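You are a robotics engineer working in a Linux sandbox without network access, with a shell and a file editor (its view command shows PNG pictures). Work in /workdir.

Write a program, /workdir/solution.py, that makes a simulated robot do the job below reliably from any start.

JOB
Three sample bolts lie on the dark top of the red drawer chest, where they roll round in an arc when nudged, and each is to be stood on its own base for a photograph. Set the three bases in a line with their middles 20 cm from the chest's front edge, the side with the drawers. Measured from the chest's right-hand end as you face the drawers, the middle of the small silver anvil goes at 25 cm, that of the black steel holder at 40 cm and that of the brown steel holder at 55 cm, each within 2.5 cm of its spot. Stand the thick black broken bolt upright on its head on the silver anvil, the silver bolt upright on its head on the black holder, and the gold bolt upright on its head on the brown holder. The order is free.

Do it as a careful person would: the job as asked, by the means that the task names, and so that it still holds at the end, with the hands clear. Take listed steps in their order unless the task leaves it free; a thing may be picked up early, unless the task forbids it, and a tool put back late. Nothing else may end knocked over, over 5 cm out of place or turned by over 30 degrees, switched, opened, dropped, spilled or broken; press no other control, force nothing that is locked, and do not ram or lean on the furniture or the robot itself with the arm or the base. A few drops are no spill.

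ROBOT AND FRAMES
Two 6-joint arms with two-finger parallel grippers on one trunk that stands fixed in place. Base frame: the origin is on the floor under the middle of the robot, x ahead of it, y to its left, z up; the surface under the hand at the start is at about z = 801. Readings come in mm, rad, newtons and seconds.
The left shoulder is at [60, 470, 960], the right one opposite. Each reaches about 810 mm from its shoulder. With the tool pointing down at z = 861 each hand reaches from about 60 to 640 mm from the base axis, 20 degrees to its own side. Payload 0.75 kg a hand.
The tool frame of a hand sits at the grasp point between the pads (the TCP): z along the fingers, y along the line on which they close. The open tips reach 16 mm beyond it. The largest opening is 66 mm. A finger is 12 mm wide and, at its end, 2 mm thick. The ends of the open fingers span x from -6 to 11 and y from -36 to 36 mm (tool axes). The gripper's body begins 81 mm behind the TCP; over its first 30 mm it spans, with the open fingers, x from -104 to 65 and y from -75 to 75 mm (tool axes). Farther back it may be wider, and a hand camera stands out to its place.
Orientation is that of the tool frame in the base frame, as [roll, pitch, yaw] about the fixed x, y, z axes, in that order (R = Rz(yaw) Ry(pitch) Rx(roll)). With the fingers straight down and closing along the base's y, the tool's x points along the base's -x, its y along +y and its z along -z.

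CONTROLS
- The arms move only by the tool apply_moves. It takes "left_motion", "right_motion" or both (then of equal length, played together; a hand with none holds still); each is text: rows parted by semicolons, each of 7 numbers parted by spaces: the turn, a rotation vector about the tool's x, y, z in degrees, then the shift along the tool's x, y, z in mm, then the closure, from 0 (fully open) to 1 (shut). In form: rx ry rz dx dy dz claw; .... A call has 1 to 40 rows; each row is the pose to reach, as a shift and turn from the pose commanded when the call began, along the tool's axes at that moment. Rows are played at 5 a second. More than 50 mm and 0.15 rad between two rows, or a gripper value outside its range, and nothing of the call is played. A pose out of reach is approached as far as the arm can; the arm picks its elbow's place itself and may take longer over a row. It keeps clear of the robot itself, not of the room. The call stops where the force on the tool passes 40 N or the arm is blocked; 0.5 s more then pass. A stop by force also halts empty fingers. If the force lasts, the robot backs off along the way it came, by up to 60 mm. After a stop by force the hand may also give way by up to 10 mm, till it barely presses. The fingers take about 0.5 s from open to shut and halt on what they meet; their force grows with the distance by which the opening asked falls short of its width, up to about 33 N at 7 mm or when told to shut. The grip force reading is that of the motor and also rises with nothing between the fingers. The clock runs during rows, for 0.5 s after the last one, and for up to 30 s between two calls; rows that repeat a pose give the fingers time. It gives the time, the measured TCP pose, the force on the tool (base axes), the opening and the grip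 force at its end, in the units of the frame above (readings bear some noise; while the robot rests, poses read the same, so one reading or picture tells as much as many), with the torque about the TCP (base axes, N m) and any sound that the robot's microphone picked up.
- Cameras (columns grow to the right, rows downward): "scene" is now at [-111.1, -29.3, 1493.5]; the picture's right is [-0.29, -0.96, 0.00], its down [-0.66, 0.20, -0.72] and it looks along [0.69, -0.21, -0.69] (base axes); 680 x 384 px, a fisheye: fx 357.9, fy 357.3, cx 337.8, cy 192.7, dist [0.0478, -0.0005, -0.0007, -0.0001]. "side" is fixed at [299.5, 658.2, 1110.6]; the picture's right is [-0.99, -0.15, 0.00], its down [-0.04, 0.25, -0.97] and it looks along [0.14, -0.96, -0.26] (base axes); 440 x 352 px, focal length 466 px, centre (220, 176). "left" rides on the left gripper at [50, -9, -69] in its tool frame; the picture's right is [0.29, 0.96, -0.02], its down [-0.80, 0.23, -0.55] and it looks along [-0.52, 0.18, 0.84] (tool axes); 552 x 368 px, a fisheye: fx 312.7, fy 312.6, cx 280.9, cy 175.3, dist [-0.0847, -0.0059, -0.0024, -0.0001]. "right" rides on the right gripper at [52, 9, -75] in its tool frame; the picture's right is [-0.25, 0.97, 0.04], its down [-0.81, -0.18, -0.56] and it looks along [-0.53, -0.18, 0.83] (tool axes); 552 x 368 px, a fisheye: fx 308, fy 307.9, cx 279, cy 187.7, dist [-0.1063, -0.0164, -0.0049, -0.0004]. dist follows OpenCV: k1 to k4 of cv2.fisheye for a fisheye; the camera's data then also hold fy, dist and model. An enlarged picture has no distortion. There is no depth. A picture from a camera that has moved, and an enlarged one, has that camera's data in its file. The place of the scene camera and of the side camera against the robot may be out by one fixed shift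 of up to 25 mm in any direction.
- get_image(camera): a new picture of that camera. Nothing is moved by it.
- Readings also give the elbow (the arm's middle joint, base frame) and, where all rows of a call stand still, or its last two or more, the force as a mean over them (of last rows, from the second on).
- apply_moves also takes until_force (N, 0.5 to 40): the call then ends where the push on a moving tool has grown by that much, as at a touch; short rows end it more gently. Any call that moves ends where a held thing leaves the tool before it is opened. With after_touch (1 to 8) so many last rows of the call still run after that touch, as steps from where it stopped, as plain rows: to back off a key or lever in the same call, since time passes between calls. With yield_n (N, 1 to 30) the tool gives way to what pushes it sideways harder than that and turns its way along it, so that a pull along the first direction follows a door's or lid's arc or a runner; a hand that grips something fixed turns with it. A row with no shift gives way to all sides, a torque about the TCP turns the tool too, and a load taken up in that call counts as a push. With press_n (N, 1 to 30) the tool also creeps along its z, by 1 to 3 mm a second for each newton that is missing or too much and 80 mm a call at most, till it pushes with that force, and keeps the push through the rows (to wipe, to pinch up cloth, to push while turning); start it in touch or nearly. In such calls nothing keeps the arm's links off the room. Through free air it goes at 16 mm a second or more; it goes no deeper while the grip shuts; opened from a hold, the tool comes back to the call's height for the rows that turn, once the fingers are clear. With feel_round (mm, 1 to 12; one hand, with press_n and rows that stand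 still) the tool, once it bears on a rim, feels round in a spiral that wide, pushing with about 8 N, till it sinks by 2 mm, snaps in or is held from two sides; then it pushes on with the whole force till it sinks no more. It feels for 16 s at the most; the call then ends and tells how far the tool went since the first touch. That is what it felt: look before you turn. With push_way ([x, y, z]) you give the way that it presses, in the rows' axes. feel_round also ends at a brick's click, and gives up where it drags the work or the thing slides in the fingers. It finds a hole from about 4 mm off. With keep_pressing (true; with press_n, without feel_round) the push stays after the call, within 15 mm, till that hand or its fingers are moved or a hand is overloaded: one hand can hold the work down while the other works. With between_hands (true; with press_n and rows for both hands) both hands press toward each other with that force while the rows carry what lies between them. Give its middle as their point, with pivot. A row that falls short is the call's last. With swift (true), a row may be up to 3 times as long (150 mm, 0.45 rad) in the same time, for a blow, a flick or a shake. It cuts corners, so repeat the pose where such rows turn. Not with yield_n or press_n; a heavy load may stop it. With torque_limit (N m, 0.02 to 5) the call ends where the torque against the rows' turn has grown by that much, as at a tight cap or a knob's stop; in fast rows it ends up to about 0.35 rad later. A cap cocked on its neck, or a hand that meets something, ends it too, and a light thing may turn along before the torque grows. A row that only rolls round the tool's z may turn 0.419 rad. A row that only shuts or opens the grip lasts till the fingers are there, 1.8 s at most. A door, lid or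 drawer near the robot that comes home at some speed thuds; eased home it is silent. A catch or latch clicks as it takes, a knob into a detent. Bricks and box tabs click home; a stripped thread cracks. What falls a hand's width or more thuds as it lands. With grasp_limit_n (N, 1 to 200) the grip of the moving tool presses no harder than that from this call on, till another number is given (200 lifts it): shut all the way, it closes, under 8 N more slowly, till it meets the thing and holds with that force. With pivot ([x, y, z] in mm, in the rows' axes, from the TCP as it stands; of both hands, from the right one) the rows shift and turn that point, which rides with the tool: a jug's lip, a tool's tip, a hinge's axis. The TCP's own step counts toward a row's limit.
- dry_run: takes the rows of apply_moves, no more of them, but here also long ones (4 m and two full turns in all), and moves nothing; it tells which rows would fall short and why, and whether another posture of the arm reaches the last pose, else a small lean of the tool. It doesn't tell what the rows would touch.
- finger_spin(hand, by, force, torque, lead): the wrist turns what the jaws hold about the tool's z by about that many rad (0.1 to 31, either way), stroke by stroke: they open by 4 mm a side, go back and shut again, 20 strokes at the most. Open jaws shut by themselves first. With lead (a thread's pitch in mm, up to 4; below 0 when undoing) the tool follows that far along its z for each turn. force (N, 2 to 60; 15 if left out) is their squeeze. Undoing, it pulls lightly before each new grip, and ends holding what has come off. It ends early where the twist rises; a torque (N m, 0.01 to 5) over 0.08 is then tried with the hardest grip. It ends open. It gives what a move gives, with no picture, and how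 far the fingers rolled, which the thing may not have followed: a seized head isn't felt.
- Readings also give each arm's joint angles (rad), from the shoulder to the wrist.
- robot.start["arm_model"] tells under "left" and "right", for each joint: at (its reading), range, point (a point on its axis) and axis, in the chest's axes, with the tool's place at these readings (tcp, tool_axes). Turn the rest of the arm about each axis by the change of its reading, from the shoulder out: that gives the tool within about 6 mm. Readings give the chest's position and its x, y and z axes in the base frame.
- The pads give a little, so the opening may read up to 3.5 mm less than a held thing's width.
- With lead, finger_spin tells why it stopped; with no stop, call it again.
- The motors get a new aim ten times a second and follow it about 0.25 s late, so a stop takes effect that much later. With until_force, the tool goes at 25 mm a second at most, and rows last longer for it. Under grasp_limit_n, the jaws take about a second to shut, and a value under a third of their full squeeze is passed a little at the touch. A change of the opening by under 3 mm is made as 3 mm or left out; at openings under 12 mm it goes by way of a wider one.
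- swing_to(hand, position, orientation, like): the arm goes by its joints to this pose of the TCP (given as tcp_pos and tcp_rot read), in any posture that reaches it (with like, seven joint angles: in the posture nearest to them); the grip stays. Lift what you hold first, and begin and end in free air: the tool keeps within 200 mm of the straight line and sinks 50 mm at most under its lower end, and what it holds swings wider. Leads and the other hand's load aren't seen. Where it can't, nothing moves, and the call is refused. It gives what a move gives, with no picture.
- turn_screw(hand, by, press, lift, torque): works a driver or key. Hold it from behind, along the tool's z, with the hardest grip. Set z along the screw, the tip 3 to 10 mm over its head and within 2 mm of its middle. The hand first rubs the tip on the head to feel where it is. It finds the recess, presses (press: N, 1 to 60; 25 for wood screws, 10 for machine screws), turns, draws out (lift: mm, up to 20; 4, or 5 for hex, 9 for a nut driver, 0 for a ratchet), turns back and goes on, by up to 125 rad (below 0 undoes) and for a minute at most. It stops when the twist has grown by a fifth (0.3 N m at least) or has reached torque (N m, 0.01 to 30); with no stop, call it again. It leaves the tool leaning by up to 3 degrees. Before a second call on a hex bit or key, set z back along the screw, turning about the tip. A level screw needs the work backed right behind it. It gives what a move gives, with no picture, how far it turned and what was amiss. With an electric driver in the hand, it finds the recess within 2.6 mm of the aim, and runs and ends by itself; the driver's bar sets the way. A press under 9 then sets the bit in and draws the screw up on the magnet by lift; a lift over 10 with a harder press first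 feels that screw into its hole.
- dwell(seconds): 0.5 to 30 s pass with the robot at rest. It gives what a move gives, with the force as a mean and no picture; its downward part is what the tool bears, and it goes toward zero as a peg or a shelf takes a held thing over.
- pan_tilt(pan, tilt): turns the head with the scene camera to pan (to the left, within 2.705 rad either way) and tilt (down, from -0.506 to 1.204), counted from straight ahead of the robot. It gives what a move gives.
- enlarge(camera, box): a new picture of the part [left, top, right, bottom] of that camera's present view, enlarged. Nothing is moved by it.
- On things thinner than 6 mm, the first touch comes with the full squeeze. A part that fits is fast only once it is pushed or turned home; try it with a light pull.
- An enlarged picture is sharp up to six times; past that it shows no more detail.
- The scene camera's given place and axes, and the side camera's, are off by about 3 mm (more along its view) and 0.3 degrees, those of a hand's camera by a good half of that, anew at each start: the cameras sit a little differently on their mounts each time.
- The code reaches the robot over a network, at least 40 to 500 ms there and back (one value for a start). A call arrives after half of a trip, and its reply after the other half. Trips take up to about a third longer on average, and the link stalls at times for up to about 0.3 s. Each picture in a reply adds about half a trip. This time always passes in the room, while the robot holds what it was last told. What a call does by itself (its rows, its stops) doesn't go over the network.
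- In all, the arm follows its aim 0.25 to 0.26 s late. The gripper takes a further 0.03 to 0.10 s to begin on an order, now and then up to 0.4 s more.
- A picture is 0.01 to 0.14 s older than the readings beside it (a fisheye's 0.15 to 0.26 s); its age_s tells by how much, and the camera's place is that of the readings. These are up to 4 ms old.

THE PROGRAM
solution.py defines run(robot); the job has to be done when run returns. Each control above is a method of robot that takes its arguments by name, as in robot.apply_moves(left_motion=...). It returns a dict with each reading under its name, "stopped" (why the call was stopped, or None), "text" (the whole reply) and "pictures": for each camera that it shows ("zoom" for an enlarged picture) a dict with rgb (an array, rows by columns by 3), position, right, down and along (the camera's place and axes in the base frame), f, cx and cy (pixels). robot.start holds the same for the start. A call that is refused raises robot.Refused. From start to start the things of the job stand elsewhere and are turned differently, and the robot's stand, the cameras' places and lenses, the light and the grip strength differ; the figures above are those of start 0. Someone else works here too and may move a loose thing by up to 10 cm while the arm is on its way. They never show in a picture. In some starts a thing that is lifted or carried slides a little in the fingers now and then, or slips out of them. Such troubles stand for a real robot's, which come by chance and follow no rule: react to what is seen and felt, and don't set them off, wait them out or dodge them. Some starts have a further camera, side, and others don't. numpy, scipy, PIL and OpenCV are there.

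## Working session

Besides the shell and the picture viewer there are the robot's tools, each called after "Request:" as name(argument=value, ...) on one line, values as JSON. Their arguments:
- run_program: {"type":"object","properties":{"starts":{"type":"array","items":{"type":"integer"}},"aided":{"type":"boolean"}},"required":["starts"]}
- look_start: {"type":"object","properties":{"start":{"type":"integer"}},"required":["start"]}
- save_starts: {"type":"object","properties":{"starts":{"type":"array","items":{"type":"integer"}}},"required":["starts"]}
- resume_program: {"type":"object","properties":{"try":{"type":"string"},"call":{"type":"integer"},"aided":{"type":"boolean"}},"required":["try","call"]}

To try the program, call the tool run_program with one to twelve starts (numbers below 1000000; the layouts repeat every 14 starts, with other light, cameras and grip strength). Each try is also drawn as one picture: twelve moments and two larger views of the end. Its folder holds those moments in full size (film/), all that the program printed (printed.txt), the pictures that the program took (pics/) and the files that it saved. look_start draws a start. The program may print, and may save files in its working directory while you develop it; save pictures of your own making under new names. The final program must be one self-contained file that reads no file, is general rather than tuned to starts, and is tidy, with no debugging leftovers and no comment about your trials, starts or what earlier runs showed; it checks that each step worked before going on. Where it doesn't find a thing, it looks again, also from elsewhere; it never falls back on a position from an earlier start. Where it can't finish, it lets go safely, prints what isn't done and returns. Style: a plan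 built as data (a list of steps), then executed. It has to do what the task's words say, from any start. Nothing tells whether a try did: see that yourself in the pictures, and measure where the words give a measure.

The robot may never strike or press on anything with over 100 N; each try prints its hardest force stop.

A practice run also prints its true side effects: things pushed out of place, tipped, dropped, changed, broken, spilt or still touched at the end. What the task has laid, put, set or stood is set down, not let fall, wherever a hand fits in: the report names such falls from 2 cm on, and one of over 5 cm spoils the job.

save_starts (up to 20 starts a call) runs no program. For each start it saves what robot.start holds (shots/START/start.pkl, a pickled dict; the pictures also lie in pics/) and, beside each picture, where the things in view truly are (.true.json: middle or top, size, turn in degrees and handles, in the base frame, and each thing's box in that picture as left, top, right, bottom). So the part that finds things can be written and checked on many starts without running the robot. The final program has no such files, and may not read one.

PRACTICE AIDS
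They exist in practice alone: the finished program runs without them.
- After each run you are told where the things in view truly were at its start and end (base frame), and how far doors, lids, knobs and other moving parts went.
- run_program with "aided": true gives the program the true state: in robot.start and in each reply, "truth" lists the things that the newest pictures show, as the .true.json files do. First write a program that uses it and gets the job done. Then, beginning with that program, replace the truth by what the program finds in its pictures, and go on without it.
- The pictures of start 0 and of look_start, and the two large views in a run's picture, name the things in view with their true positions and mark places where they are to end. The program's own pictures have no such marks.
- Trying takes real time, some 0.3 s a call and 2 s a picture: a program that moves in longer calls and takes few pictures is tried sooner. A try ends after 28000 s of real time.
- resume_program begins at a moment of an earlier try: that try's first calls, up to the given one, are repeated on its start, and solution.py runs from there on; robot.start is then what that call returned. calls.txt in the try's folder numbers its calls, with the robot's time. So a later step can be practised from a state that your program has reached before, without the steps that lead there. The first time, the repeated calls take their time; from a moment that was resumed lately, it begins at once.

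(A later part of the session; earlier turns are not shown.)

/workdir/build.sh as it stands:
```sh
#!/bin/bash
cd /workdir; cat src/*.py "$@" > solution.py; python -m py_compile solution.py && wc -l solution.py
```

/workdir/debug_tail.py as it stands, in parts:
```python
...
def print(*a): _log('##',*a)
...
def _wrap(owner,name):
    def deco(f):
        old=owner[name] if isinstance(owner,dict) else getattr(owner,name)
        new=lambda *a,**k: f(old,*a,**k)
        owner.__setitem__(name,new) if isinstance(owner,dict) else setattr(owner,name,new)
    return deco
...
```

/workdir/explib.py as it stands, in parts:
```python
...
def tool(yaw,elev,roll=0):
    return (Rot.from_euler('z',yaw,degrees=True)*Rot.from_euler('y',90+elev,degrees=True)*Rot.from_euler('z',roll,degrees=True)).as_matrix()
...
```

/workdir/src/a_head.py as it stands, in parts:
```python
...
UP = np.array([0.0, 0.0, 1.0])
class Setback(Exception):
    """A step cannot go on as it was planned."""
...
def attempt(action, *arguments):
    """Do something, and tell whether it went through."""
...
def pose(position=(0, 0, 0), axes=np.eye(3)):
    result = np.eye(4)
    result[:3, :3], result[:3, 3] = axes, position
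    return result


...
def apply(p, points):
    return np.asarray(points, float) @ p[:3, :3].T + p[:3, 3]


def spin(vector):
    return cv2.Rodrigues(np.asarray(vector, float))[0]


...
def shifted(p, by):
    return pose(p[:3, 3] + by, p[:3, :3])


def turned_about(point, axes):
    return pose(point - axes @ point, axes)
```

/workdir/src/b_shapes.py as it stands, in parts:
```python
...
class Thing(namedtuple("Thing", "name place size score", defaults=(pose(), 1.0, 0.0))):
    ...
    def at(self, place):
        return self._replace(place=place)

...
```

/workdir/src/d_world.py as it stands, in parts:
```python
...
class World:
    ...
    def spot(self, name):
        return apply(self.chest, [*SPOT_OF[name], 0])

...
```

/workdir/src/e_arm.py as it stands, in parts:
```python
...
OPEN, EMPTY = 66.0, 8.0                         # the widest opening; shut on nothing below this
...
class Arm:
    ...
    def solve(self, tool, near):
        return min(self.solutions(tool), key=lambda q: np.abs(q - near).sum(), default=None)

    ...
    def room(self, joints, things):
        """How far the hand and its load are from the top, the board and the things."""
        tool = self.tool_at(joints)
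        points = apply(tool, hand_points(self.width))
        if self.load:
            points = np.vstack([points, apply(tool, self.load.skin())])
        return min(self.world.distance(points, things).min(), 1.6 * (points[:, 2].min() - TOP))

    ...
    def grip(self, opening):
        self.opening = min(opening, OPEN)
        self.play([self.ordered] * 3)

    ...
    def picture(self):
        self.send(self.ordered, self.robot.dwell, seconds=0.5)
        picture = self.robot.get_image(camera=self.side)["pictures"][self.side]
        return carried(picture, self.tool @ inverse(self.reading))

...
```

```bash
cd /workdir && cat > scenD.py <<'E'

# ---- scenario D: bolts hidden from the scene camera at first; the anvil is tipped; a bolt is stood on the bare top
_DONE=set()
@_wrap(World,'fit')
def _(old,s,picture,point,variants,reach,growth=0):
    n=variants[0].name
    if n in('silver bolt','gold bolt') and n not in s.first_seen and picture['position'][2]>1300: return variants[0]._replace(score=0.0),False
    return old(s,picture,point,variants,reach,growth)
@_wrap(globals(),'leave')
def _(old,world,arm,goal,base=None):
    if goal.name=='anvil' and 'tip' not in _DONE:
        _DONE.add('tip'); print('TEST tip')
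        attempt(arm.travel,arm.solve(pose(world.spot('anvil')+[-40,-30,70],arm.tool[:3,:3]),arm.joints))
        for v in ([0,1.3,0],[1.2,0,0],[-1.2,0,0],[0,1.0,0]):
            q=arm.solve(turned_about(arm.tool[:3,3],spin(v))@arm.tool,arm.joints)
            if q is not None and arm.room(q,world.things.values())>15 and attempt(arm.travel,q): break
        attempt(arm.settle,shifted(arm.tool,-25*UP),8); arm.grip(OPEN); arm.grip(0); raise Setback('test')
    if goal.name=='gold bolt' and 'stand' not in _DONE:
        _DONE.add('stand'); print('TEST stand on top')
        old(world,arm,goal.at(pose(apply(world.chest,[150,690,0])))); raise Setback('test')
    old(world,arm,goal,base)
E
./build.sh debug_tail.py scenD.py
```

```text
1641 solution.py
```

Request:
run_program(starts=[38,40])

```text
start 38: the program ran to its end; ended at 500 s after 454 calls; force stops 0; side effects: spare anvil tipped; picture: runs/020_start38/film.png
truly, at the start (base frame, mm): threaded bolt holder middle [592.0, 34.0, 824.0], turned -104.0 degrees; fixture chest top top [413.0, 399.0, 799.0], turned -84.0 degrees; m-twenty hex bolt middle [428.0, -224.0, 812.0], turned -84.0 degrees; small spare anvil middle [564.0, -303.0, 821.0], turned -56.0 degrees; broken bolt middle [474.0, -400.0, 815.0], turned -84.0 degrees; threaded bolt holder middle [473.0, 122.0, 820.0], turned 87.0 degrees; m-twenty hex bolt middle [401.0, 196.0, 812.0], turned -84.0 degrees; impact record sheet middle [381.0, 596.0, 800.0], its own corners [[282.0, 444.0, 800.0], [492.0, 452.0, 799.0], [480.0, 749.0, 800.0], [270.0, 740.0, 800.0]], 100% lying open; m-twelve wedges drawer middle [328.0, 616.0, 680.0], slid to 0.0 (shut 0.0, open 240.0); m-sixteen washer middle [640.0, -238.0, 801.0],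 turned -82.0 degrees; m-twenty wedges drawer middle [396.0, -282.0, 680.0], slid to 31.4 (shut 0.0, open 240.0); wedge test plate middle [402.0, -287.0, 654.0], turned -84.0 degrees; wedge test plate middle [383.0, -170.0, 653.0], turned -84.0 degrees; wedge test plate middle [410.0, -398.0, 656.0], turned -84.0 degrees; wiping rag middle [334.0, 1042.0, 803.0], its own corners [[232.0, 1144.0, 803.0], [249.0, 928.0, 803.0], [429.0, 941.0, 803.0], [411.0, 1157.0, 803.0]], 100% lying open; cloth tray middle [332.0, 1044.0, 809.0], turned -84.0 degrees
truly, at the end (base frame, mm): threaded bolt holder middle [500.0, -93.0, 824.0], turned -115.0 degrees; fixture chest top top [413.0, 399.0, 799.0], turned -84.0 degrees; m-twenty hex bolt middle [500.0, -94.0, 884.0], turned -50.0 degrees; small spare anvil middle [530.0, -249.0, 816.0], turned -9.0 degrees; broken bolt middle [474.0, -400.0, 815.0], turned -84.0 degrees; threaded bolt holder middle [481.0, 52.0, 820.0], turned 93.0 degrees; m-twenty hex bolt middle [481.0, 51.0, 877.0], turned -130.0 degrees; impact record sheet middle [381.0, 596.0, 800.0], its own corners [[282.0, 444.0, 800.0], [492.0, 452.0, 799.0], [480.0, 749.0, 800.0], [270.0, 740.0, 800.0]], 100% lying open; m-twelve wedges drawer middle [328.0, 616.0, 680.0], slid to 0.0 (shut 0.0, open 240.0); wedge test plate middle [410.0, -398.0, 656.0], turned -84.0 degrees; m-twenty wedges drawer middle [396.0, -282.0, 680.0], slid to 31.4 (shut 0.0, open 240.0); wedge test plate middle [402.0, -287.0, 654.0], turned -84.0 degrees
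truly, parts that move: m-twelve wedges drawer slides from 0 (shut) to 240 (open) mm: 0 at the start, 0 to 0 on the way, 0 at the end; m-twenty wedges drawer slides from 0 (shut) to 240 (open) mm: 31.4 at the start, 31.4 to 31.4 on the way, 31.4 at the end; m-sixteen wedges drawer slides from 0 (shut) to 240 (open) mm: 0 at the start, 0 to 0 on the way, 0 at the end; m-twenty holders drawer slides from 0 (shut) to 240 (open) mm: 0 at the start, 0 to 0 on the way, 0 at the end; m-sixteen holders drawer slides from 0 (shut) to 240 (open) mm: 0 at the start, 0 to 0 on the way, 0 at the end
calls 454 t 500 real 906 right hand does not see black holder where it was|TEST stand on top|gold bolt cannot be put there as it is held|TEST tip|test|Not done: anvil does not stand on its spot; broken bo

start 40: the program ran to its end; ended at 625 s after 574 calls; force stops 0; side effects: spare anvil tipped; picture: runs/020_start40/film.png
truly, at the start (base frame, mm): threaded bolt holder middle [471.0, 15.0, 815.0], turned 89.0 degrees; fixture chest top top [452.0, 421.0, 791.0], turned -89.0 degrees; m-twenty hex bolt middle [404.0, -199.0, 804.0], turned -89.0 degrees; small spare anvil middle [588.0, -357.0, 813.0], turned -41.0 degrees; broken bolt middle [433.0, -379.0, 807.0], turned -89.0 degrees; threaded bolt holder middle [601.0, 196.0, 811.0], turned 100.0 degrees; m-twenty hex bolt middle [420.0, 221.0, 804.0], turned -89.0 degrees; m-sixteen washer middle [564.0, -226.0, 793.0], turned -53.0 degrees; m-sixteen wedges drawer middle [394.0, 195.0, 673.0], slid to 0.0 (shut 0.0, open 240.0); m-twenty wedges drawer middle [369.0, -255.0, 673.0], slid to 29.1 (shut 0.0, open 240.0); wedge test plate middle [375.0, -260.0, 646.0], turned -89.0 degrees;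 wedge test plate middle [368.0, -142.0, 645.0], turned -89.0 degrees; wedge test plate middle [372.0, -372.0, 648.0], turned -89.0 degrees
truly, at the end (base frame, mm): threaded bolt holder middle [490.0, -78.0, 815.0], turned 80.0 degrees; fixture chest top top [452.0, 421.0, 791.0], turned -89.0 degrees; m-twenty hex bolt middle [489.0, -78.0, 874.0], turned -37.0 degrees; small spare anvil middle [380.0, -251.0, 808.0], turned -109.0 degrees; broken bolt middle [433.0, -379.0, 807.0], turned -89.0 degrees; threaded bolt holder middle [490.0, 69.0, 811.0], turned 90.0 degrees; m-twenty hex bolt middle [491.0, 69.0, 867.0], turned -130.0 degrees; impact record sheet middle [440.0, 621.0, 792.0], its own corners [[326.0, 479.0, 792.0], [536.0, 467.0, 792.0], [553.0, 763.0, 792.0], [343.0, 775.0, 792.0]], 100% lying open; m-twelve wedges drawer middle [389.0, 645.0, 673.0], slid to 0.0 (shut 0.0, open 240.0); wedge test plate middle [372.0, -372.0, 648.0], turned -89.0 degrees; m-twenty wedges drawer middle [369.0, -255.0, 673.0], slid to 29.1 (shut 0.0, open 240.0); m-sixteen washer middle [564.0, -226.0, 793.0], turned -53.0 degrees; wedge test plate middle [375.0, -260.0, 646.0], turned -89.0 degrees
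truly, parts that move: m-sixteen wedges drawer slides from 0 (shut) to 240 (open) mm: 0 at the start, 0 to 0 on the way, 0 at the end; m-twenty wedges drawer slides from 0 (shut) to 240 (open) mm: 29.1 at the start, 29.1 to 29.1 on the way, 29.1 at the end; m-twelve wedges drawer slides from 0 (shut) to 240 (open) mm: 0 at the start, 0 to 0 on the way, 0 at the end; m-twenty holders drawer slides from 0 (shut) to 240 (open) mm: 0 at the start, 0 to 0 on the way, 0 at the end; m-sixteen holders drawer slides from 0 (shut) to 240 (open) mm: 0 at the start, 0 to 0 on the way, 0 at the end; m-sixteen washers drawer slides from 0 (shut) to 240 (open) mm: 46.9 at the start, 46.9 to 46.9 on the way, 46.9 at the end
calls 574 t 625 real 1182 silver bolt is not where plan expects it|TEST stand on top|gold bolt cannot be put there as it is held|TEST tip|test|move anvil to a handier place|anvil is not where plan expects it|Not done: anvil does not stand on its spot; broken bo
```

```bash
cd /workdir && ls && cat build.sh && ./rep 020 '*' | head -80
```

```text
__pycache__
build.sh
debug_tail.py
dev.py
dump.py
e1.py
ed.py
expS.py
explib.py
handfits.pkl
hardseeds
kin.py
lg
loaded.pkl
m1.png
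m2.png
mont.py
old
pics
refs
rep
rests.pkl
runs
scenA.py
scenC.py
scenD.py
sh.py
sh2.py
sh3.py
shots
sim.out
sim.py
solution.py
src
start0
swings.pkl
t1.py
t10.py
t11.py
t12.py
t13.py
t14.py
t15.py
t16.py
t16a.out
t16b.out
t17.py
t18.py
t19.py
t2.py
t20.py
t21.py
t22.py
t23.py
t24.py
t25.py
t26.py
t26a.out
t26b.out
t27.py
t28.py
t3.py
t4.py
t5.py
t6.py
t7.py
t8.py
t9.py
worlds.pkl
#!/bin/bash
cd /workdir; cat src/*.py "$@" > solution.py; python -m py_compile solution.py && wc -l solution.py
== 020_start38
33.2 fit#38 sight brown holder reach 48 score 0.42 d [2.4 -2.1 -0.5]
56.2 fit#49 sight brown holder reach 48 score 0.00 d [0. 0. 0.]
103.3 fit#82 sight black holder reach 20 score 0.08 d [-12.8 19.7 -16.5]
103.3 ## the right hand does not see the black holder where it was
112.7 off [('black', '-94.7 -21.6 0.'), ('silve', '-0.1 -2.8 0.')]
232.9 ## TEST stand on top
232.9 ## the gold bolt cannot be put there as it is held
420.7 ## TEST tip
429.9 ## test
467.4 fit#550 sight gold bolt reach 48 score 0.43 d [5.5 1.7 -4.]
478.5 fit#570 sight gold bolt reach 48 score 0.00 d [0. 0. 0.]
499.6 ## Not done: the anvil does not stand on its spot; the broken bolt does not stand on the anvil
== 020_start40
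32.0 fit#38 sight black holder reach 48 score 0.36 d [23.3 11.7 -11.3]
59.4 fit#50 sight silver bolt reach 48 score 0.00 d [0. 0. 0.]
76.5 fit#64 sight black holder reach 48 score 0.00 d [0. 0. 0.]
154.0 off [('silve', '124.4 -354.2 -0.')]
154.0 ## the silver bolt is not where the plan expects it
177.6 fit#153 sight black holder reach 48 score 0.00 d [0. 0. 0.]
193.7 fit#164 sight brown holder reach 48 score 0.27 d [31. 20.4 -10.]
231.9 still_there#196 brown holder False 0.22
301.7 ## TEST stand on top
301.7 ## the gold bolt cannot be put there as it is held
475.4 ## TEST tip
484.2 ## test
490.8 ## move the anvil to a handier place
546.4 ## the anvil is not where the plan expects it
589.0 fit#675 sight gold bolt reach 48 score 0.00 d [0. 0. 0.]
625.2 ## Not done: the anvil does not stand on its spot; the broken bolt does not stand on the anvil
```

```bash
cd /workdir && wc -l src/* && cat src/a_head.py src/b_shapes.py
```

```text
   95 src/a_head.py
  161 src/b_shapes.py
  244 src/c_pictures.py
  183 src/d_world.py
  326 src/e_arm.py
  231 src/f_plan.py
  284 src/g_steps.py
 1524 total
"""Set three bases in a line on the drawer chest and stand a bolt on its head on each.

Lengths are in mm.  A pose is a 4 x 4 matrix.  A thing's z axis runs from its foot
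(a bolt's head) to its top.
"""
import functools
import itertools
from collections import Counter, namedtuple

import cv2
import numpy as np
from scipy import ndimage, optimize
from scipy.spatial import ConvexHull
from scipy.spatial.transform import Rotation

# The job: each base's spot (from the chest's front edge, from its right end), each bolt's base.
SPOT_OF = {"anvil": (200, 250), "black holder": (200, 400), "brown holder": (200, 550)}
BASE_OF = {"broken bolt": "anvil", "silver bolt": "black holder", "gold bolt": "brown holder"}

TOP = 800.0     # the height given to the chest's top; cameras and hands are measured against it
UP = np.array([0.0, 0.0, 1.0])


class Setback(Exception):
    """A step cannot go on as it was planned."""


class Refusal(Setback):
    """The robot did not begin a move."""


def attempt(action, *arguments):
    """Do something, and tell whether it went through."""
    try:
        action(*arguments)
    except Setback as setback:
        print(setback)
        return False
    return True


# ---------------------------------------------------------------- geometry

def unit(v):
    return v / (np.linalg.norm(v, axis=-1, keepdims=True) + 1e-12)


def pose(position=(0, 0, 0), axes=np.eye(3)):
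    result = np.eye(4)
    result[:3, :3], result[:3, 3] = axes, position
    return result


def inverse(p):
    return pose(-p[:3, :3].T @ p[:3, 3], p[:3, :3].T)


def apply(p, points):
    return np.asarray(points, float) @ p[:3, :3].T + p[:3, 3]


def spin(vector):
    return cv2.Rodrigues(np.asarray(vector, float))[0]


def spin_vector(axes):
    return Rotation.from_matrix(axes).as_rotvec()


def turn(axis, degrees):
    return spin(np.radians(degrees) * np.eye(3)["xyz".index(axis)])


def turn_between(a, b):
    """The shortest turn that takes direction a to direction b."""
    cross = np.cross(a, b)
    return spin(unit(cross) * np.arctan2(np.linalg.norm(cross), a @ b))


def angle(a, b):
    return np.degrees(np.arccos(np.clip(unit(a) @ unit(b), -1, 1)))


def heading(v):
    return np.degrees(np.arctan2(v[1], v[0]))


def shifted(p, by):
    return pose(p[:3, 3] + by, p[:3, :3])


def turned_about(point, axes):
    return pose(point - axes @ point, axes)


# ---------------------------------------------------------------- shapes

def hidden_by(planes, points, eye):
    """Which points lie behind a convex solid, given as rows [normal, offset]."""
    height = points @ planes[:, :3].T - planes[:, 3] + 0.05
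    rate = (eye - points) @ planes[:, :3].T
    cross = -height / np.where(np.abs(rate) < 1e-9, 1e-9, rate)
    enter = np.where(rate < 0, cross, 0).max(axis=1)
    leave = np.where(rate >= 0, cross, 1).min(axis=1)
    return enter < leave


class Shape:
    """A stack of convex turned or six-sided parts, with sample points on its edges.

    A part is (sides, rings).  A ring is (radius, height, weight of its edge, mark),
    where mark says that the face after the ring is a bright, bare rim.
    """

    def __init__(self, *parts):
        rows, self.solids, self.drums = [], [], []
        for index, (sides, rings) in enumerate(parts):
            rings = np.array(rings, float)
            around = np.arange(sides + 1) * 2 * np.pi / sides
            radial = np.c_[np.cos(around), np.sin(around), 0 * around]
            corners = rings[:, 0, None, None] * radial + rings[:, 1, None, None] * UP
            along = np.diff(corners, axis=1)
            rising = np.diff(corners[:, :-1] + along / 2, axis=0)
            cap = np.tile(UP, (1, sides, 1))
            normals = np.vstack([-cap, unit(np.cross(along[1:], rising)), cap])
            for i, j in itertools.product(range(len(rings)), range(sides)):
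                bright = np.zeros(6)
                if rings[i, 3]:
                    bright = np.r_[unit(rising[i, j]), normals[i + 1, j]]
                elif i and rings[i - 1, 3]:
                    bright = np.r_[-unit(rising[i - 1, j]), normals[i, j]]
                edges = [(along[i, j], normals[i, j], rings[i, 2], bright)]
                if i + 1 < len(rings) and rings[i + 1, 1] - rings[i, 1] > 3:
                    edges.append((corners[i + 1, j] - corners[i, j], normals[i + 1, j - 1],
                                  0.7 * (sides == 6), np.zeros(6)))
                for step, other, weight, mark in edges:
                    count = max(1, round(np.linalg.norm(step) / 1.5))
                    rows += [np.r_[corners[i, j] + step * (k + 0.5) / count, unit(step),
                                   normals[i + 1, j], other, mark, weight, index]
                             for k in range(count)]
            anchors = np.vstack([corners[:1, :-1], corners[:, :-1]])
            planes = np.dstack([normals, (normals * anchors).sum(axis=2)]).reshape(-1, 4)
            self.solids.append(np.unique(planes.round(4), axis=0))
            self.drums.append((rings[:, 0].max(), rings[0, 1], rings[-1, 1]))
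        self.samples = np.array(rows)
        self.radius, self.length = self.drums[0][0], self.drums[-1][2]

    def edges(self, eye):
        """Points, tangents, ways to the bright side and weights of the edges in view."""
        s = self.samples
        sight = eye - s[:, :3]
        front_a = (sight * s[:, 6:9]).sum(axis=1) > 0
        front_b = (sight * s[:, 9:12]).sum(axis=1) > 0
        is_ring = np.abs(s[:, 5]) < 0.1
        weight = np.where((front_a != front_b) & ~is_ring, 1.0, s[:, 18] * (front_a | front_b))
        s, weight = s[weight > 0], weight[weight > 0]
        for index, planes in enumerate(self.solids):
            others = s[:, 19] != index
            weight[others] *= ~hidden_by(planes, s[others, :3], eye)
        s, weight = s[weight > 0], weight[weight > 0]
        rim_seen = (unit(eye - s[:, :3]) * s[:, 15:18]).sum(axis=1) > 0.25
        return s[:, :3], s[:, 3:6], s[:, 12:15] * rim_seen[:, None], weight


def anvil_shape(foot, step, post, height, bevel):
    return Shape((36, [(foot, 0.3, 0.7, 0), (foot, step - bevel, 0.7, 0),
                       (foot - bevel, step, 0.5, 0)]),
                 (24, [(post, step, 0.5, 0), (post, height - bevel, 0.7, 0),
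                       (post - bevel, height, 0.7, 0)]))


def holder_shape(foot, step, post, height, bevel, bore):
    return Shape((36, [(foot, 0.3, 1, 0), (foot, step - bevel, 0.6, 1),
                       (foot - bevel, step, 0.6, 0)]),
                 (36, [(post, step, 0, 0), (post, height - bevel, 0.6, 1),
                       (post - bevel, height, 0.6, 0), (bore + bevel, height, 0.6, 1),
                       (bore, height, 0.3, 0)]))


def bolt_shape(flats, head, shank, length):
    corner = flats / np.sqrt(3)
    return Shape((6, [(corner, 0.05 * head, 1, 0), (corner, 0.97 * head, 1, 0)]),
                 (24, [(shank, head, 0.3, 0), (shank, length - 0.5, 1, 0)]))


SHAPES = {
    "anvil": anvil_shape(20.0, 20.0, 9.5, 45.0, 1.4),
    "black holder": holder_shape(23.0, 18.0, 17.0, 48.0, 1.0, 7.5),
    "brown holder": holder_shape(25.0, 15.0, 20.0, 40.0, 1.0, 7.5),
    "broken bolt": bolt_shape(36.0, 15.0, 11.85, 81.0),
    "silver bolt": bolt_shape(30.0, 12.5, 10.0, 72.5),
    "gold bolt": bolt_shape(30.0, 12.5, 10.0, 72.5),
}
KILOS = {"anvil": 0.25, "black holder": 0.38, "brown holder": 0.42,
         "broken bolt": 0.37, "silver bolt": 0.22, "gold bolt": 0.22}


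def box_points(low, high, spacing):
    """A grid of points on the faces of a box."""
    lines = [np.linspace(a, b, 2 + int(abs(b - a) / spacing)) for a, b in zip(low, high)]
    points = np.array(list(itertools.product(*lines)))
    return points[((points == low) | (points == high)).any(axis=1)]


class Thing(namedtuple("Thing", "name place size score", defaults=(pose(), 1.0, 0.0))):
    """A base or bolt at a pose; score tells how well that matched a picture."""

    shape = property(lambda self: SHAPES[self.name])
    is_bolt = property(lambda self: self.name in BASE_OF)
    foot = property(lambda self: self.place[:3, 3])
    axis = property(lambda self: self.place[:3, 2])
    top = property(lambda self: self.foot + self.axis * self.size * self.shape.length)
    middle = property(lambda self: (self.foot + self.top) / 2)
    upright = property(lambda self: self.axis[2] > 0.9)
    thickness = property(lambda self: 2 * self.size * self.shape.drums[1][0])

    def at(self, place):
        return self._replace(place=place)

    def moved(self, by):
        return self.at(shifted(self.place, by))

    def rolls(self):
        """The thing as it is and, where that shows, rolled about its axis."""
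        return [self.at(self.place @ pose(axes=turn("z", roll)))
                for roll in ((0, -20, 20) if self.is_bolt else (0,))]

    def solids(self):
        """Its convex parts, each as rows [normal, offset]."""
        return [np.c_[normals, self.size * planes[:, 3] + normals @ self.foot]
                for planes in self.shape.solids
                for normals in [planes[:, :3] @ self.place[:3, :3].T]]

    def skin(self):
        """Points all over its surface."""
        around = np.arange(8) * np.pi / 4
        return apply(self.place, self.size * np.vstack([
            np.c_[radius * np.cos(around), radius * np.sin(around), height + 0 * around]
            for radius, low, high in self.shape.drums for height in np.linspace(low, high, 4)]))

    def distance(self, points):
        x, y, z = apply(inverse(self.place), points).T / self.size
        return self.size * np.min([
            np.hypot(np.maximum(np.hypot(x, y) - radius, 0), z - np.clip(z, low, high))
            for radius, low, high in self.shape.drums], axis=0)

    def resting(self, tipped, yaw=0):
        """The thing standing or lying on the chest's top, its middle over the origin."""
        (foot, _, step), (post, _, length) = self.size * np.array(self.shape.drums)
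        place = pose()
        if tipped:
            foot *= np.cos(np.pi / 6) if self.is_bolt else 1
            droop = np.degrees(np.arctan2(foot - post, length - step)) * (self.name != "anvil")
            axes = turn("y", 90 + droop) @ turn("z", 30)
            place = pose([-length / 2, 0, foot - axes[2, 2] * step], axes)
        return self.at(pose(UP * TOP, turn("z", yaw)) @ place)
```

```bash
cd /workdir && cat src/c_pictures.py src/d_world.py
```

```text
# ---------------------------------------------------------------- pictures

CELL = 3    # pixels to a square of the coarse search


def camera_axes(picture):
    return np.array([picture["right"], picture["down"], picture["along"]], float)


def carried(picture, by):
    """The picture with its camera's pose changed by a pose."""
    right, down, along = camera_axes(picture) @ by[:3, :3].T
    return dict(picture, position=apply(by, picture["position"]),
                right=right, down=down, along=along)


def project(picture, points):
    """The pixels at which a picture shows the given points."""
    local = (np.asarray(points, float) - picture["position"]) @ camera_axes(picture).T
    x, y, z = np.moveaxis(local, -1, 0)
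    if "dist" in picture:
        off_axis = np.hypot(x, y) + 1e-9
        theta = np.minimum(np.arctan2(off_axis, z), 1.15)
        gain = theta * np.polyval([*picture["dist"][::-1], 1], theta ** 2) / off_axis
    else:
        gain = 1 / np.maximum(z, 1e-3)
    return np.stack([picture["cx"] + picture["f"] * gain * x,
                     picture["cy"] + picture.get("fy", picture["f"]) * gain * y], axis=-1)


def sample(image, pixels):
    return cv2.remap(image, pixels.astype(np.float32), None, cv2.INTER_LINEAR,
                     borderMode=cv2.BORDER_REPLICATE)


def within(image, pixels, margin=0):
    size = np.array(image.shape[1::-1]) - 1
    return ((pixels >= margin) & (pixels <= size - margin)).all(axis=-1)


def contrast(gx, gy, nx, ny, polarity=0):
    """How steeply a picture changes across an edge, less its change along the edge."""
    across, along = gx * nx + gy * ny, gy * nx - gx * ny
    steep = np.sqrt((across ** 2).mean(axis=-1))
    steep = np.where(polarity * across.sum(axis=-1) < 0, 0.1 * steep, steep)
    return np.maximum(steep - 1.5 * np.sqrt((along ** 2).mean(axis=-1)), 0)


class View:
    """A picture redrawn as if aimed at a point, at so many pixels a mm there.

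    Screens are convex solids that hide what lies behind them.
    """

    def __init__(self, picture, centre, reach, density, screens=()):
        self.eye, self.density, self.screens = np.array(picture["position"]), density, screens
        axes = Rotation.from_matrix(camera_axes(picture)).as_matrix()
        self.axes = axes @ turn_between(axes[2], unit(centre - self.eye)).T
        self.f = density * np.linalg.norm(centre - self.eye)
        self.half = int(reach * density)
        grid = np.dstack(np.meshgrid(*[np.arange(2 * self.half + 1.0)] * 2))
        source = project(picture, self.eye + 100 * self.rays(grid))
        shrink = np.linalg.norm(source[self.half, self.half + 1] - source[self.half, self.half])
        image = picture["rgb"].astype(np.float32)
        image = cv2.GaussianBlur(image, (0, 0), max(0.5, 0.45 * shrink))
        self.rgb = sample(image, source)
        self.valid = ndimage.binary_erosion(within(image, source, 1), iterations=2)
        smooth = cv2.GaussianBlur(self.rgb, (0, 0), 0.8)
        self.gx = cv2.Sobel(smooth, -1, 1, 0, scale=1 / 8) * self.valid[..., None]
        self.gy = cv2.Sobel(smooth, -1, 0, 1, scale=1 / 8) * self.valid[..., None]
        size = np.sqrt((self.gx ** 2 + self.gy ** 2).mean(axis=2))[self.valid]
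        self.grain = 0.4 + 2.5 * (np.percentile(size, 35) if size.size else 1)

    def rays(self, pixels):
        flat = (pixels - self.half) / self.f
        return unit(np.concatenate([flat, np.ones_like(flat[..., :1])], axis=-1) @ self.axes)

    def pixels(self, points):
        local = (points - self.eye) @ self.axes.T
        return self.half + self.f * local[..., :2] / np.maximum(local[..., 2:], 1e-3)

    def shows(self, points):
        pixels = self.pixels(points)
        shown = within(self.rgb, pixels)
        column, row = pixels[shown].round().astype(int).T
        shown[shown] = self.valid[row, column]
        for planes in self.screens:
            shown &= ~hidden_by(planes, points, self.eye)
        return shown

    def outline(self, thing):
        """A thing's edges here: points, normals, polarity, weights and the share in view."""
        axes = thing.place[:3, :3]
        points, tangents, bright, weight = thing.shape.edges(
            (self.eye - thing.foot) @ axes / thing.size)
        points = apply(thing.place, thing.size * points)
        pixels = self.pixels(points)
        tangents = self.pixels(points + tangents @ axes.T) - pixels
        weight = weight * np.minimum(1, np.linalg.norm(tangents, axis=1) / self.density)
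        normals = unit(tangents[:, ::-1] * [1, -1])
        to_bright = self.pixels(points + bright @ axes.T) - pixels
        polarity = np.sign((to_bright * normals).sum(axis=1).round(3))
        keep = self.shows(points)
        share = weight[keep].sum() / (weight.sum() + 1e-9)
        return points[keep], normals[keep], polarity[keep], weight[keep], share

    def tint(self, thing):
        """The logarithm of the colour inside a thing's outline, against the top around it."""
        points = self.outline(thing)[0]
        inner = (points + thing.foot + np.outer((points - thing.foot) @ thing.axis, thing.axis)) / 2
        inner = np.vstack([inner[self.shows(inner)], thing.middle])
        return np.log((np.median(sample(self.rgb, self.pixels(inner)[None])[0], axis=0) + 10)
                      / (np.percentile(self.rgb[self.valid], 40, axis=0) + 10))

    def colour(self, thing):
        red, green, blue = self.tint(thing)
        if max(red - green, green - blue) > 0.18:
            return "brown" if red - green > green - blue else "gold"
        return "black" if green < -0.4 else "silver"

    def nearest_edges(self, pixels, normals, polarity, window):
        """For each edge point: how far off the likeliest edge is, and how clear it is."""
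        steps = np.arange(-np.ceil(2 * window) - 1, np.ceil(2 * window) + 2)
        lines = pixels[:, None] + normals[:, None] * steps[:, None]
        steep = contrast(sample(self.gx, lines), sample(self.gy, lines),
                         normals[:, :1, None], normals[:, 1:, None], polarity[:, None])
        before, here, after = steep[:, :-2], steep[:, 1:-1], steep[:, 2:]
        offset = steps[1:-1] + np.clip(
            0.5 * (after - before) / np.maximum(2 * here - before - after, 1e-6), -0.5, 0.5)
        clear = here ** 2 / (here ** 2 + self.grain ** 2) * (here >= before) * (here > after)
        merit = clear * here ** 0.2 * np.exp(-0.5 * (offset / window) ** 2)
        chosen = np.arange(len(pixels)), merit.argmax(axis=1)
        return offset[chosen], clear[chosen]

    def edge_maps(self):
        """For twelve directions: how clear an edge lies in each square of CELL pixels."""
        maps = []
        for direction in np.arange(12, dtype=np.float32) * np.pi / 12:
            steep = contrast(self.gx, self.gy, np.cos(direction), np.sin(direction))
            clear = (steep ** 2 / (steep ** 2 + self.grain ** 2)).astype(np.float32)
            clear = cv2.dilate(clear, np.ones((CELL, CELL), np.uint8))
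            maps.append(cv2.GaussianBlur(clear, (0, 0), 0.5 * CELL)[::CELL, ::CELL])
        maps = np.array(maps)
        return maps - 0.6 * maps.mean(axis=0)

    def slide(self, thing, reach):
        """Slide a thing's outline over the view: the best (merit, ray through its middle)."""
        points, normals, _, weight, _ = self.outline(thing)
        if len(points) < 20:
            return []
        span = int(reach * self.density / CELL)
        cells = (self.pixels(points) / CELL).round().astype(int)
        bins = (np.arctan2(normals[:, 1], normals[:, 0]) * 12 / np.pi).round().astype(int) % 12
        padded = np.pad(self.edge_maps, ((0, 0), (span, span + 2), (span, span + 2)))
        side = 2 * span + 1
        merit = np.zeros((side, side), np.float32)
        for (column, row), direction, share in zip(cells, bins, (weight / weight.sum()).tolist()):
            merit += share * padded[direction, row:row + side, column:column + side]
        peaks = np.argwhere(merit == cv2.dilate(merit, np.ones((5, 5), np.uint8)))
        peaks = peaks[np.argsort(-merit[tuple(peaks.T)])[:2]]
        middle = self.pixels(thing.middle)
        return [(merit[tuple(p)], self.rays(middle + CELL * (p[::-1] - span))) for p in peaks]

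    def refine(self, thing, ways, windows=(3, 2, 2, 1.2, 1.2, 0.7, 0.7, 0.5, 0.5)):
        """Draw a thing's edges onto those of the view, by the ways that freedoms() gives."""
        spent = np.zeros(len(ways))
        for window in (*windows, None):
            points, normals, polarity, weight, share = self.outline(thing)
            if len(points) < 20:
                return thing._replace(score=0.0)
            pixels = self.pixels(points)
            offset, clear = self.nearest_edges(pixels, normals, polarity,
                                               max(1.0, (window or windows[-1]) * self.density))
            if window is None:
                near = np.exp(-0.5 * (offset / max(0.8, 0.5 * self.density)) ** 2)
                score = np.average(clear * near, weights=weight) * min(1, 3 * share)
                return thing._replace(score=score)
            flow = (ways[:, None, :3] + np.cross(ways[:, None, 3:6], points - thing.middle)
                    + ways[:, None, 6:] * (points - thing.foot))
            slopes = ((self.pixels(points + 0.01 * flow) - pixels) * normals).sum(axis=2).T * 100
            spread, step = max(0.5, 0.6 * window * self.density), 0 * spent
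            for _ in range(3):
                trust = 0.3 * weight * clear / (spread ** 2 + (offset - slopes @ step) ** 2)
                step = np.linalg.solve((slopes.T * trust) @ slopes + np.eye(len(spent)),
                                       (slopes.T * trust) @ offset - spent)
            spent += step
            change = step @ ways
            place = turned_about(thing.middle, spin(change[3:6])) @ thing.place
            thing = Thing(thing.name, shifted(place, change[:3]), thing.size * (1 + change[6]))


def freedoms(shift=(0, 0, 0), degrees=(0, 0, 0), growth=0, axes=np.eye(3)):
    """The ways in which a thing may be off, each at its likely size.

    A row holds a shift (3), a turn about its middle (3) and a growth about its foot (1).
    """
    rows = np.diag([*shift, *np.radians(degrees), growth])
    rows[:, :3], rows[:, 3:6] = rows[:, :3] @ axes.T, rows[:, 3:6] @ axes.T
    return rows[np.abs(rows).sum(axis=1) > 0]


def best_fit(view, thing, guesses, ways, count=4):
    """Refine the likeliest of the guesses, which are (merit, thing), and keep the best."""
    likeliest = sorted(guesses, key=lambda guess: -guess[0])[:count]
    return max((view.refine(guess, ways) for _, guess in likeliest),
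               key=lambda fit: fit.score, default=thing._replace(score=0.0))


def find_resting(view, variants, reach, growth=0):
    """The best fit near a view's middle among variants of a thing, each kept at its height."""
    def on_ray(thing, ray):
        return thing.moved(view.eye - thing.middle
                           + ray * (thing.middle[2] - view.eye[2]) / ray[2])

    guesses = [(merit, on_ray(thing, ray)) for thing in variants
               for merit, ray in view.slide(on_ray(thing, view.axes[2]), reach)]
    ways = freedoms((5, 5, 0), (0, 0, 8), growth)
    fit = best_fit(view, variants[0], guesses, ways)
    if fit.is_bolt and not fit.upright:
        rolling = freedoms(degrees=(0, 0, 5), axes=fit.place[:3, :3])
        fit = best_fit(view, fit, [(0, rolled) for rolled in fit.rolls()], np.vstack([ways, rolling]))
    return fit


def find_near(picture, variants, reach, ways, screens):
    """The best fit in a hand's picture among variants of a thing.

    It may be up to reach mm off, but less in height.
    """
    thing = variants[0]
    view = View(picture, thing.middle, thing.shape.length / 2 + 20 + reach, 2.0, screens)
    guesses = []
    for variant, farther in itertools.product(variants, np.arange(-(reach // 12), 1 + reach // 12)):
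        sight = variant.middle - view.eye
        distance = np.linalg.norm(sight) + 9 * farther
        guesses += [(merit, variant.moved(ray * distance - sight)) for merit, ray
                    in view.slide(variant.moved(unit(sight) * distance - sight), reach)]
    level = [guess for guess in guesses if abs(guess[1].middle[2] - thing.middle[2]) < 13 + reach / 5]
    fit = best_fit(view, thing, level + [(np.inf, thing)], ways, 4 + reach // 8)
    view = View(picture, fit.middle, thing.shape.length / 2 + 20, 3.0, screens)
    return view.refine(fit, ways, (1, 0.7, 0.7, 0.5, 0.5, 0.4))


# ---------------------------------------------------------------- the chest and what is on it

DEPTH = 356.0   # of the chest's top, up to the board at its back; it gives the scene its scale
BEVEL = 3.0     # of the top's edges
BOARD = 230.0   # the board's height over the top
COLOUR_OF = {"anvil": "silver", "black holder": "black", "brown holder": "brown",
             "broken bolt": "black", "silver bolt": "silver", "gold bolt": "gold"}
SURE = 0.38     # the least score of a fit that is believed
PLAIN = 0.53    # the same for the last thing of its kind, whatever colour it seems to have
OUTLOOKS = ((-0.17, 0.87), (-0.4, 0.8), (0.1, 0.87), (-0.25, 0.95))     # the head's pan and tilt


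def top_view(picture, frame, back, left):
    """A picture redrawn from above: the logarithm of its colours on a grid in a frame."""
    back, left = np.meshgrid(back, left, indexing="ij")
    pixels = project(picture, apply(frame, np.dstack([back, left, 0 * back])))
    return np.log(sample(picture["rgb"].astype(np.float32), pixels) + 10)


def steps_across(strip):
    """How much the colour changes from row to row, over most of a strip's width."""
    change = ndimage.gaussian_filter1d(strip, 1.2, axis=0, order=1)
    return np.abs(np.median(change, axis=1)).max(axis=1)


def first_step(strip):
    """The row of the first long edge in a strip."""
    size = steps_across(strip)
    rows = np.flatnonzero((size > 0.03) & (size == ndimage.maximum_filter1d(size, 5)))
    if not len(rows):
        raise Setback("an edge of the chest is not in view")
    return rows[0] + 0.0


def find_chest(picture):
    """The top's depth, and a frame at its front right corner: x to the back, y to the left."""
    def far_steps(yaw):
        return steps_across(top_view(picture, pose(UP * TOP, turn("z", yaw)), far, length[::5]))

    far, length, out = np.arange(450, 800), np.arange(-400, 250, 2), np.arange(450)
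    yaw = 0
    for offsets in (np.arange(-20, 20, 0.8), np.arange(-0.8, 0.8, 0.1)):
        yaw = max(yaw + offsets, key=lambda trial: (far_steps(trial) ** 2).sum())
    frame, middle = pose(UP * TOP, turn("z", yaw)), far[far_steps(yaw).argmax()] - DEPTH / 2
    back = first_step(top_view(picture, frame, middle + out, length))
    front = first_step(top_view(picture, frame, middle - out, length)) + BEVEL
    right = first_step(top_view(picture, frame, middle + np.arange(-140, 140), -300 - out)
                       .swapaxes(0, 1)) + BEVEL
    if abs(back + front - DEPTH) > 0.1 * DEPTH:
        raise Setback("the chest's top was not recognised")
    return back + front, frame @ pose([middle - front, -300 - right, 0])


class World:
    """What the cameras have seen: the chest, the job's things and other small things."""

    def __init__(self, robot):
        self.robot, self.camera_shift = robot, pose()
        self.outlook, self.wide, self.close_ups = None, None, []
        self.chest, self.things, self.clutter = None, {}, []
        self.first_seen = {}        # each thing as it was first found, for its size and score
        self.fallen = set()         # the things that slipped out and were not set down since
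        self.failures = Counter()   # how often each way of holding a thing came to nothing

    def face(self, outlook):
        if outlook != self.outlook:
            self.robot.pan_tilt(pan=outlook[0], tilt=outlook[1])
            self.robot.dwell(seconds=0.5)
            self.wide = self.robot.get_image(camera="scene")["pictures"]["scene"]
        self.outlook, self.close_ups = outlook, []

    def enlarged(self, pixel, half):
        centre = np.clip(pixel, half, np.array(self.wide["rgb"].shape[1::-1]) - half)
        box = np.r_[centre - half, centre + half].astype(int).tolist()
        return carried(self.robot.enlarge(camera="scene", box=box)["pictures"]["zoom"],
                       self.camera_shift)

    def overview(self):
        return self.enlarged([self.wide["cx"], self.wide["cy"]], 190)

    def close_up(self, point):
        """An enlarged picture of a point: a new one, unless one of this survey shows it."""
        for picture in self.close_ups:
            if within(picture["rgb"], project(picture, point), len(picture["rgb"]) / 4):
                return picture
        pixel = project(carried(self.wide, self.camera_shift), point)
        self.close_ups.append(self.enlarged(pixel, 56))
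        return self.close_ups[-1]

    def measure_chest(self, outlook):
        """Find the chest, and from its depth the camera's height over it."""
        self.face(outlook)
        picture = self.overview()
        depth, _ = find_chest(picture)
        shift = pose(UP * (picture["position"][2] - TOP) * (DEPTH / depth - 1))
        _, self.chest = find_chest(carried(picture, shift))
        self.camera_shift = shift

    def missing(self):
        return [name for name in SHAPES if name not in self.things]

    def others(self, name):
        return [thing for thing in self.things.values() if thing.name != name]

    def fit(self, picture, point, variants, reach, growth=0):
        """The best fit of a thing near a point, and whether it has the thing's colour."""
        screens = [solid for other in self.others(variants[0].name)
                   if np.linalg.norm(other.middle - point) < 170 for solid in other.solids()]
        view = View(picture, point, 85, 2.0, screens)
        thing = find_resting(view, variants, reach, growth)
        return thing, thing.score > SURE and view.colour(thing) == COLOUR_OF[thing.name]

    def fits(self, name, tipped, spots, close_up):
        """The fits of a standing or tipped thing at the spots, and of a bolt on the bases."""
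        thing = self.first_seen.get(name, Thing(name))
        yaws = range(0, 360, 8) if tipped else range(0, 60 if thing.is_bolt else 1, 15)
        variants = [thing.resting(tipped, yaw) for yaw in yaws]
        growth = 0 if thing.is_bolt or name in self.first_seen else 0.05
        places = [(spot, variants) for spot in spots]
        if thing.is_bolt and not tipped:
            places += [(base.top + UP * thing.shape.length / 2,
                        [variant.moved(base.top - base.foot) for variant in variants])
                       for base in self.things.values() if base.upright and not base.is_bolt]
        return [self.fit(close_up(spot), spot, variants, 40, growth) for spot, variants in places]

    def accept(self, things):
        """Take in the best fits of missing things that do not run into known ones."""
        for thing in sorted(things, key=lambda fit: -fit.score):
            if thing.name not in self.things and all(
                    other.distance([thing.middle])[0] > 3 for other in self.things.values()):
                self.things[thing.name] = thing
                self.first_seen.setdefault(thing.name, thing)

    def busy_spots(self, picture):
        """The places on the top where something with sharp edges lies."""
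        back, left = np.arange(9, DEPTH - 6, 2), np.arange(9, 950, 2)
        image = top_view(picture, self.chest, back, left)
        slope = np.hypot(*[ndimage.gaussian_filter(image, (0.8, 0.8, 0), order)
                           for order in ((1, 0, 0), (0, 1, 0))]).max(axis=2)
        busy = ndimage.gaussian_filter(np.minimum(slope / 0.08, 1) ** 2, 6)
        peaks = np.argwhere((busy == ndimage.maximum_filter(busy, 21)) & (busy > 0.4))
        spots = [apply(self.chest, [back[row], left[column], 0]) for row, column in peaks]
        return [spot for spot in spots if within(picture["rgb"], project(picture, spot))]

    def search(self, overview, close_up):
        """Look for the missing things wherever an overview shows something."""
        spots = self.busy_spots(overview)
        for kind, attitudes in ((SPOT_OF, [False]), (BASE_OF, [True, False]), (SPOT_OF, [True])):
            fits = [fit for name in self.missing() if name in kind for tipped in attitudes
                    for fit in self.fits(name, tipped, spots, close_up)]
            self.accept(thing for thing, has_its_colour in fits if has_its_colour)
            if sum(name in kind for name in self.missing()) == 1:
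                self.accept(thing for thing, _ in fits if thing.score > PLAIN)
        self.clutter = [spot for spot in spots if all(
            thing.distance([spot])[0] > 25 for thing in self.things.values())]

    def still_there(self, known):
        """Whether the scene camera shows a thing where it was."""
        self.face(OUTLOOKS[0])
        thing, has_its_colour = self.fit(self.close_up(known.middle), known.middle, [known], 6)
        return has_its_colour and np.linalg.norm(thing.middle - known.middle) < 4

    def survey(self):
        """Find each thing where it was last, or else anywhere on the top."""
        self.face(OUTLOOKS[0])
        for known in sorted(self.things.values(), key=lambda thing: not thing.is_bolt):
            del self.things[known.name]
            thing, has_its_colour = self.fit(self.close_up(known.middle), known.middle, [known], 30)
            if has_its_colour and thing.score > 0.75 * self.first_seen[thing.name].score:
                self.accept([thing])
        if self.missing():
            self.search(self.overview(), self.close_up)

    def spot(self, name):
        return apply(self.chest, [*SPOT_OF[name], 0])

    def distance(self, points, things):
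        """How far each point is from the board and from the given things."""
        back, left, up = apply(inverse(self.chest), points).T
        board = np.linalg.norm(np.maximum([DEPTH - back, -30 - left, up - BOARD], 0), axis=0)
        return np.min([board] + [thing.distance(points) for thing in things], axis=0)
```

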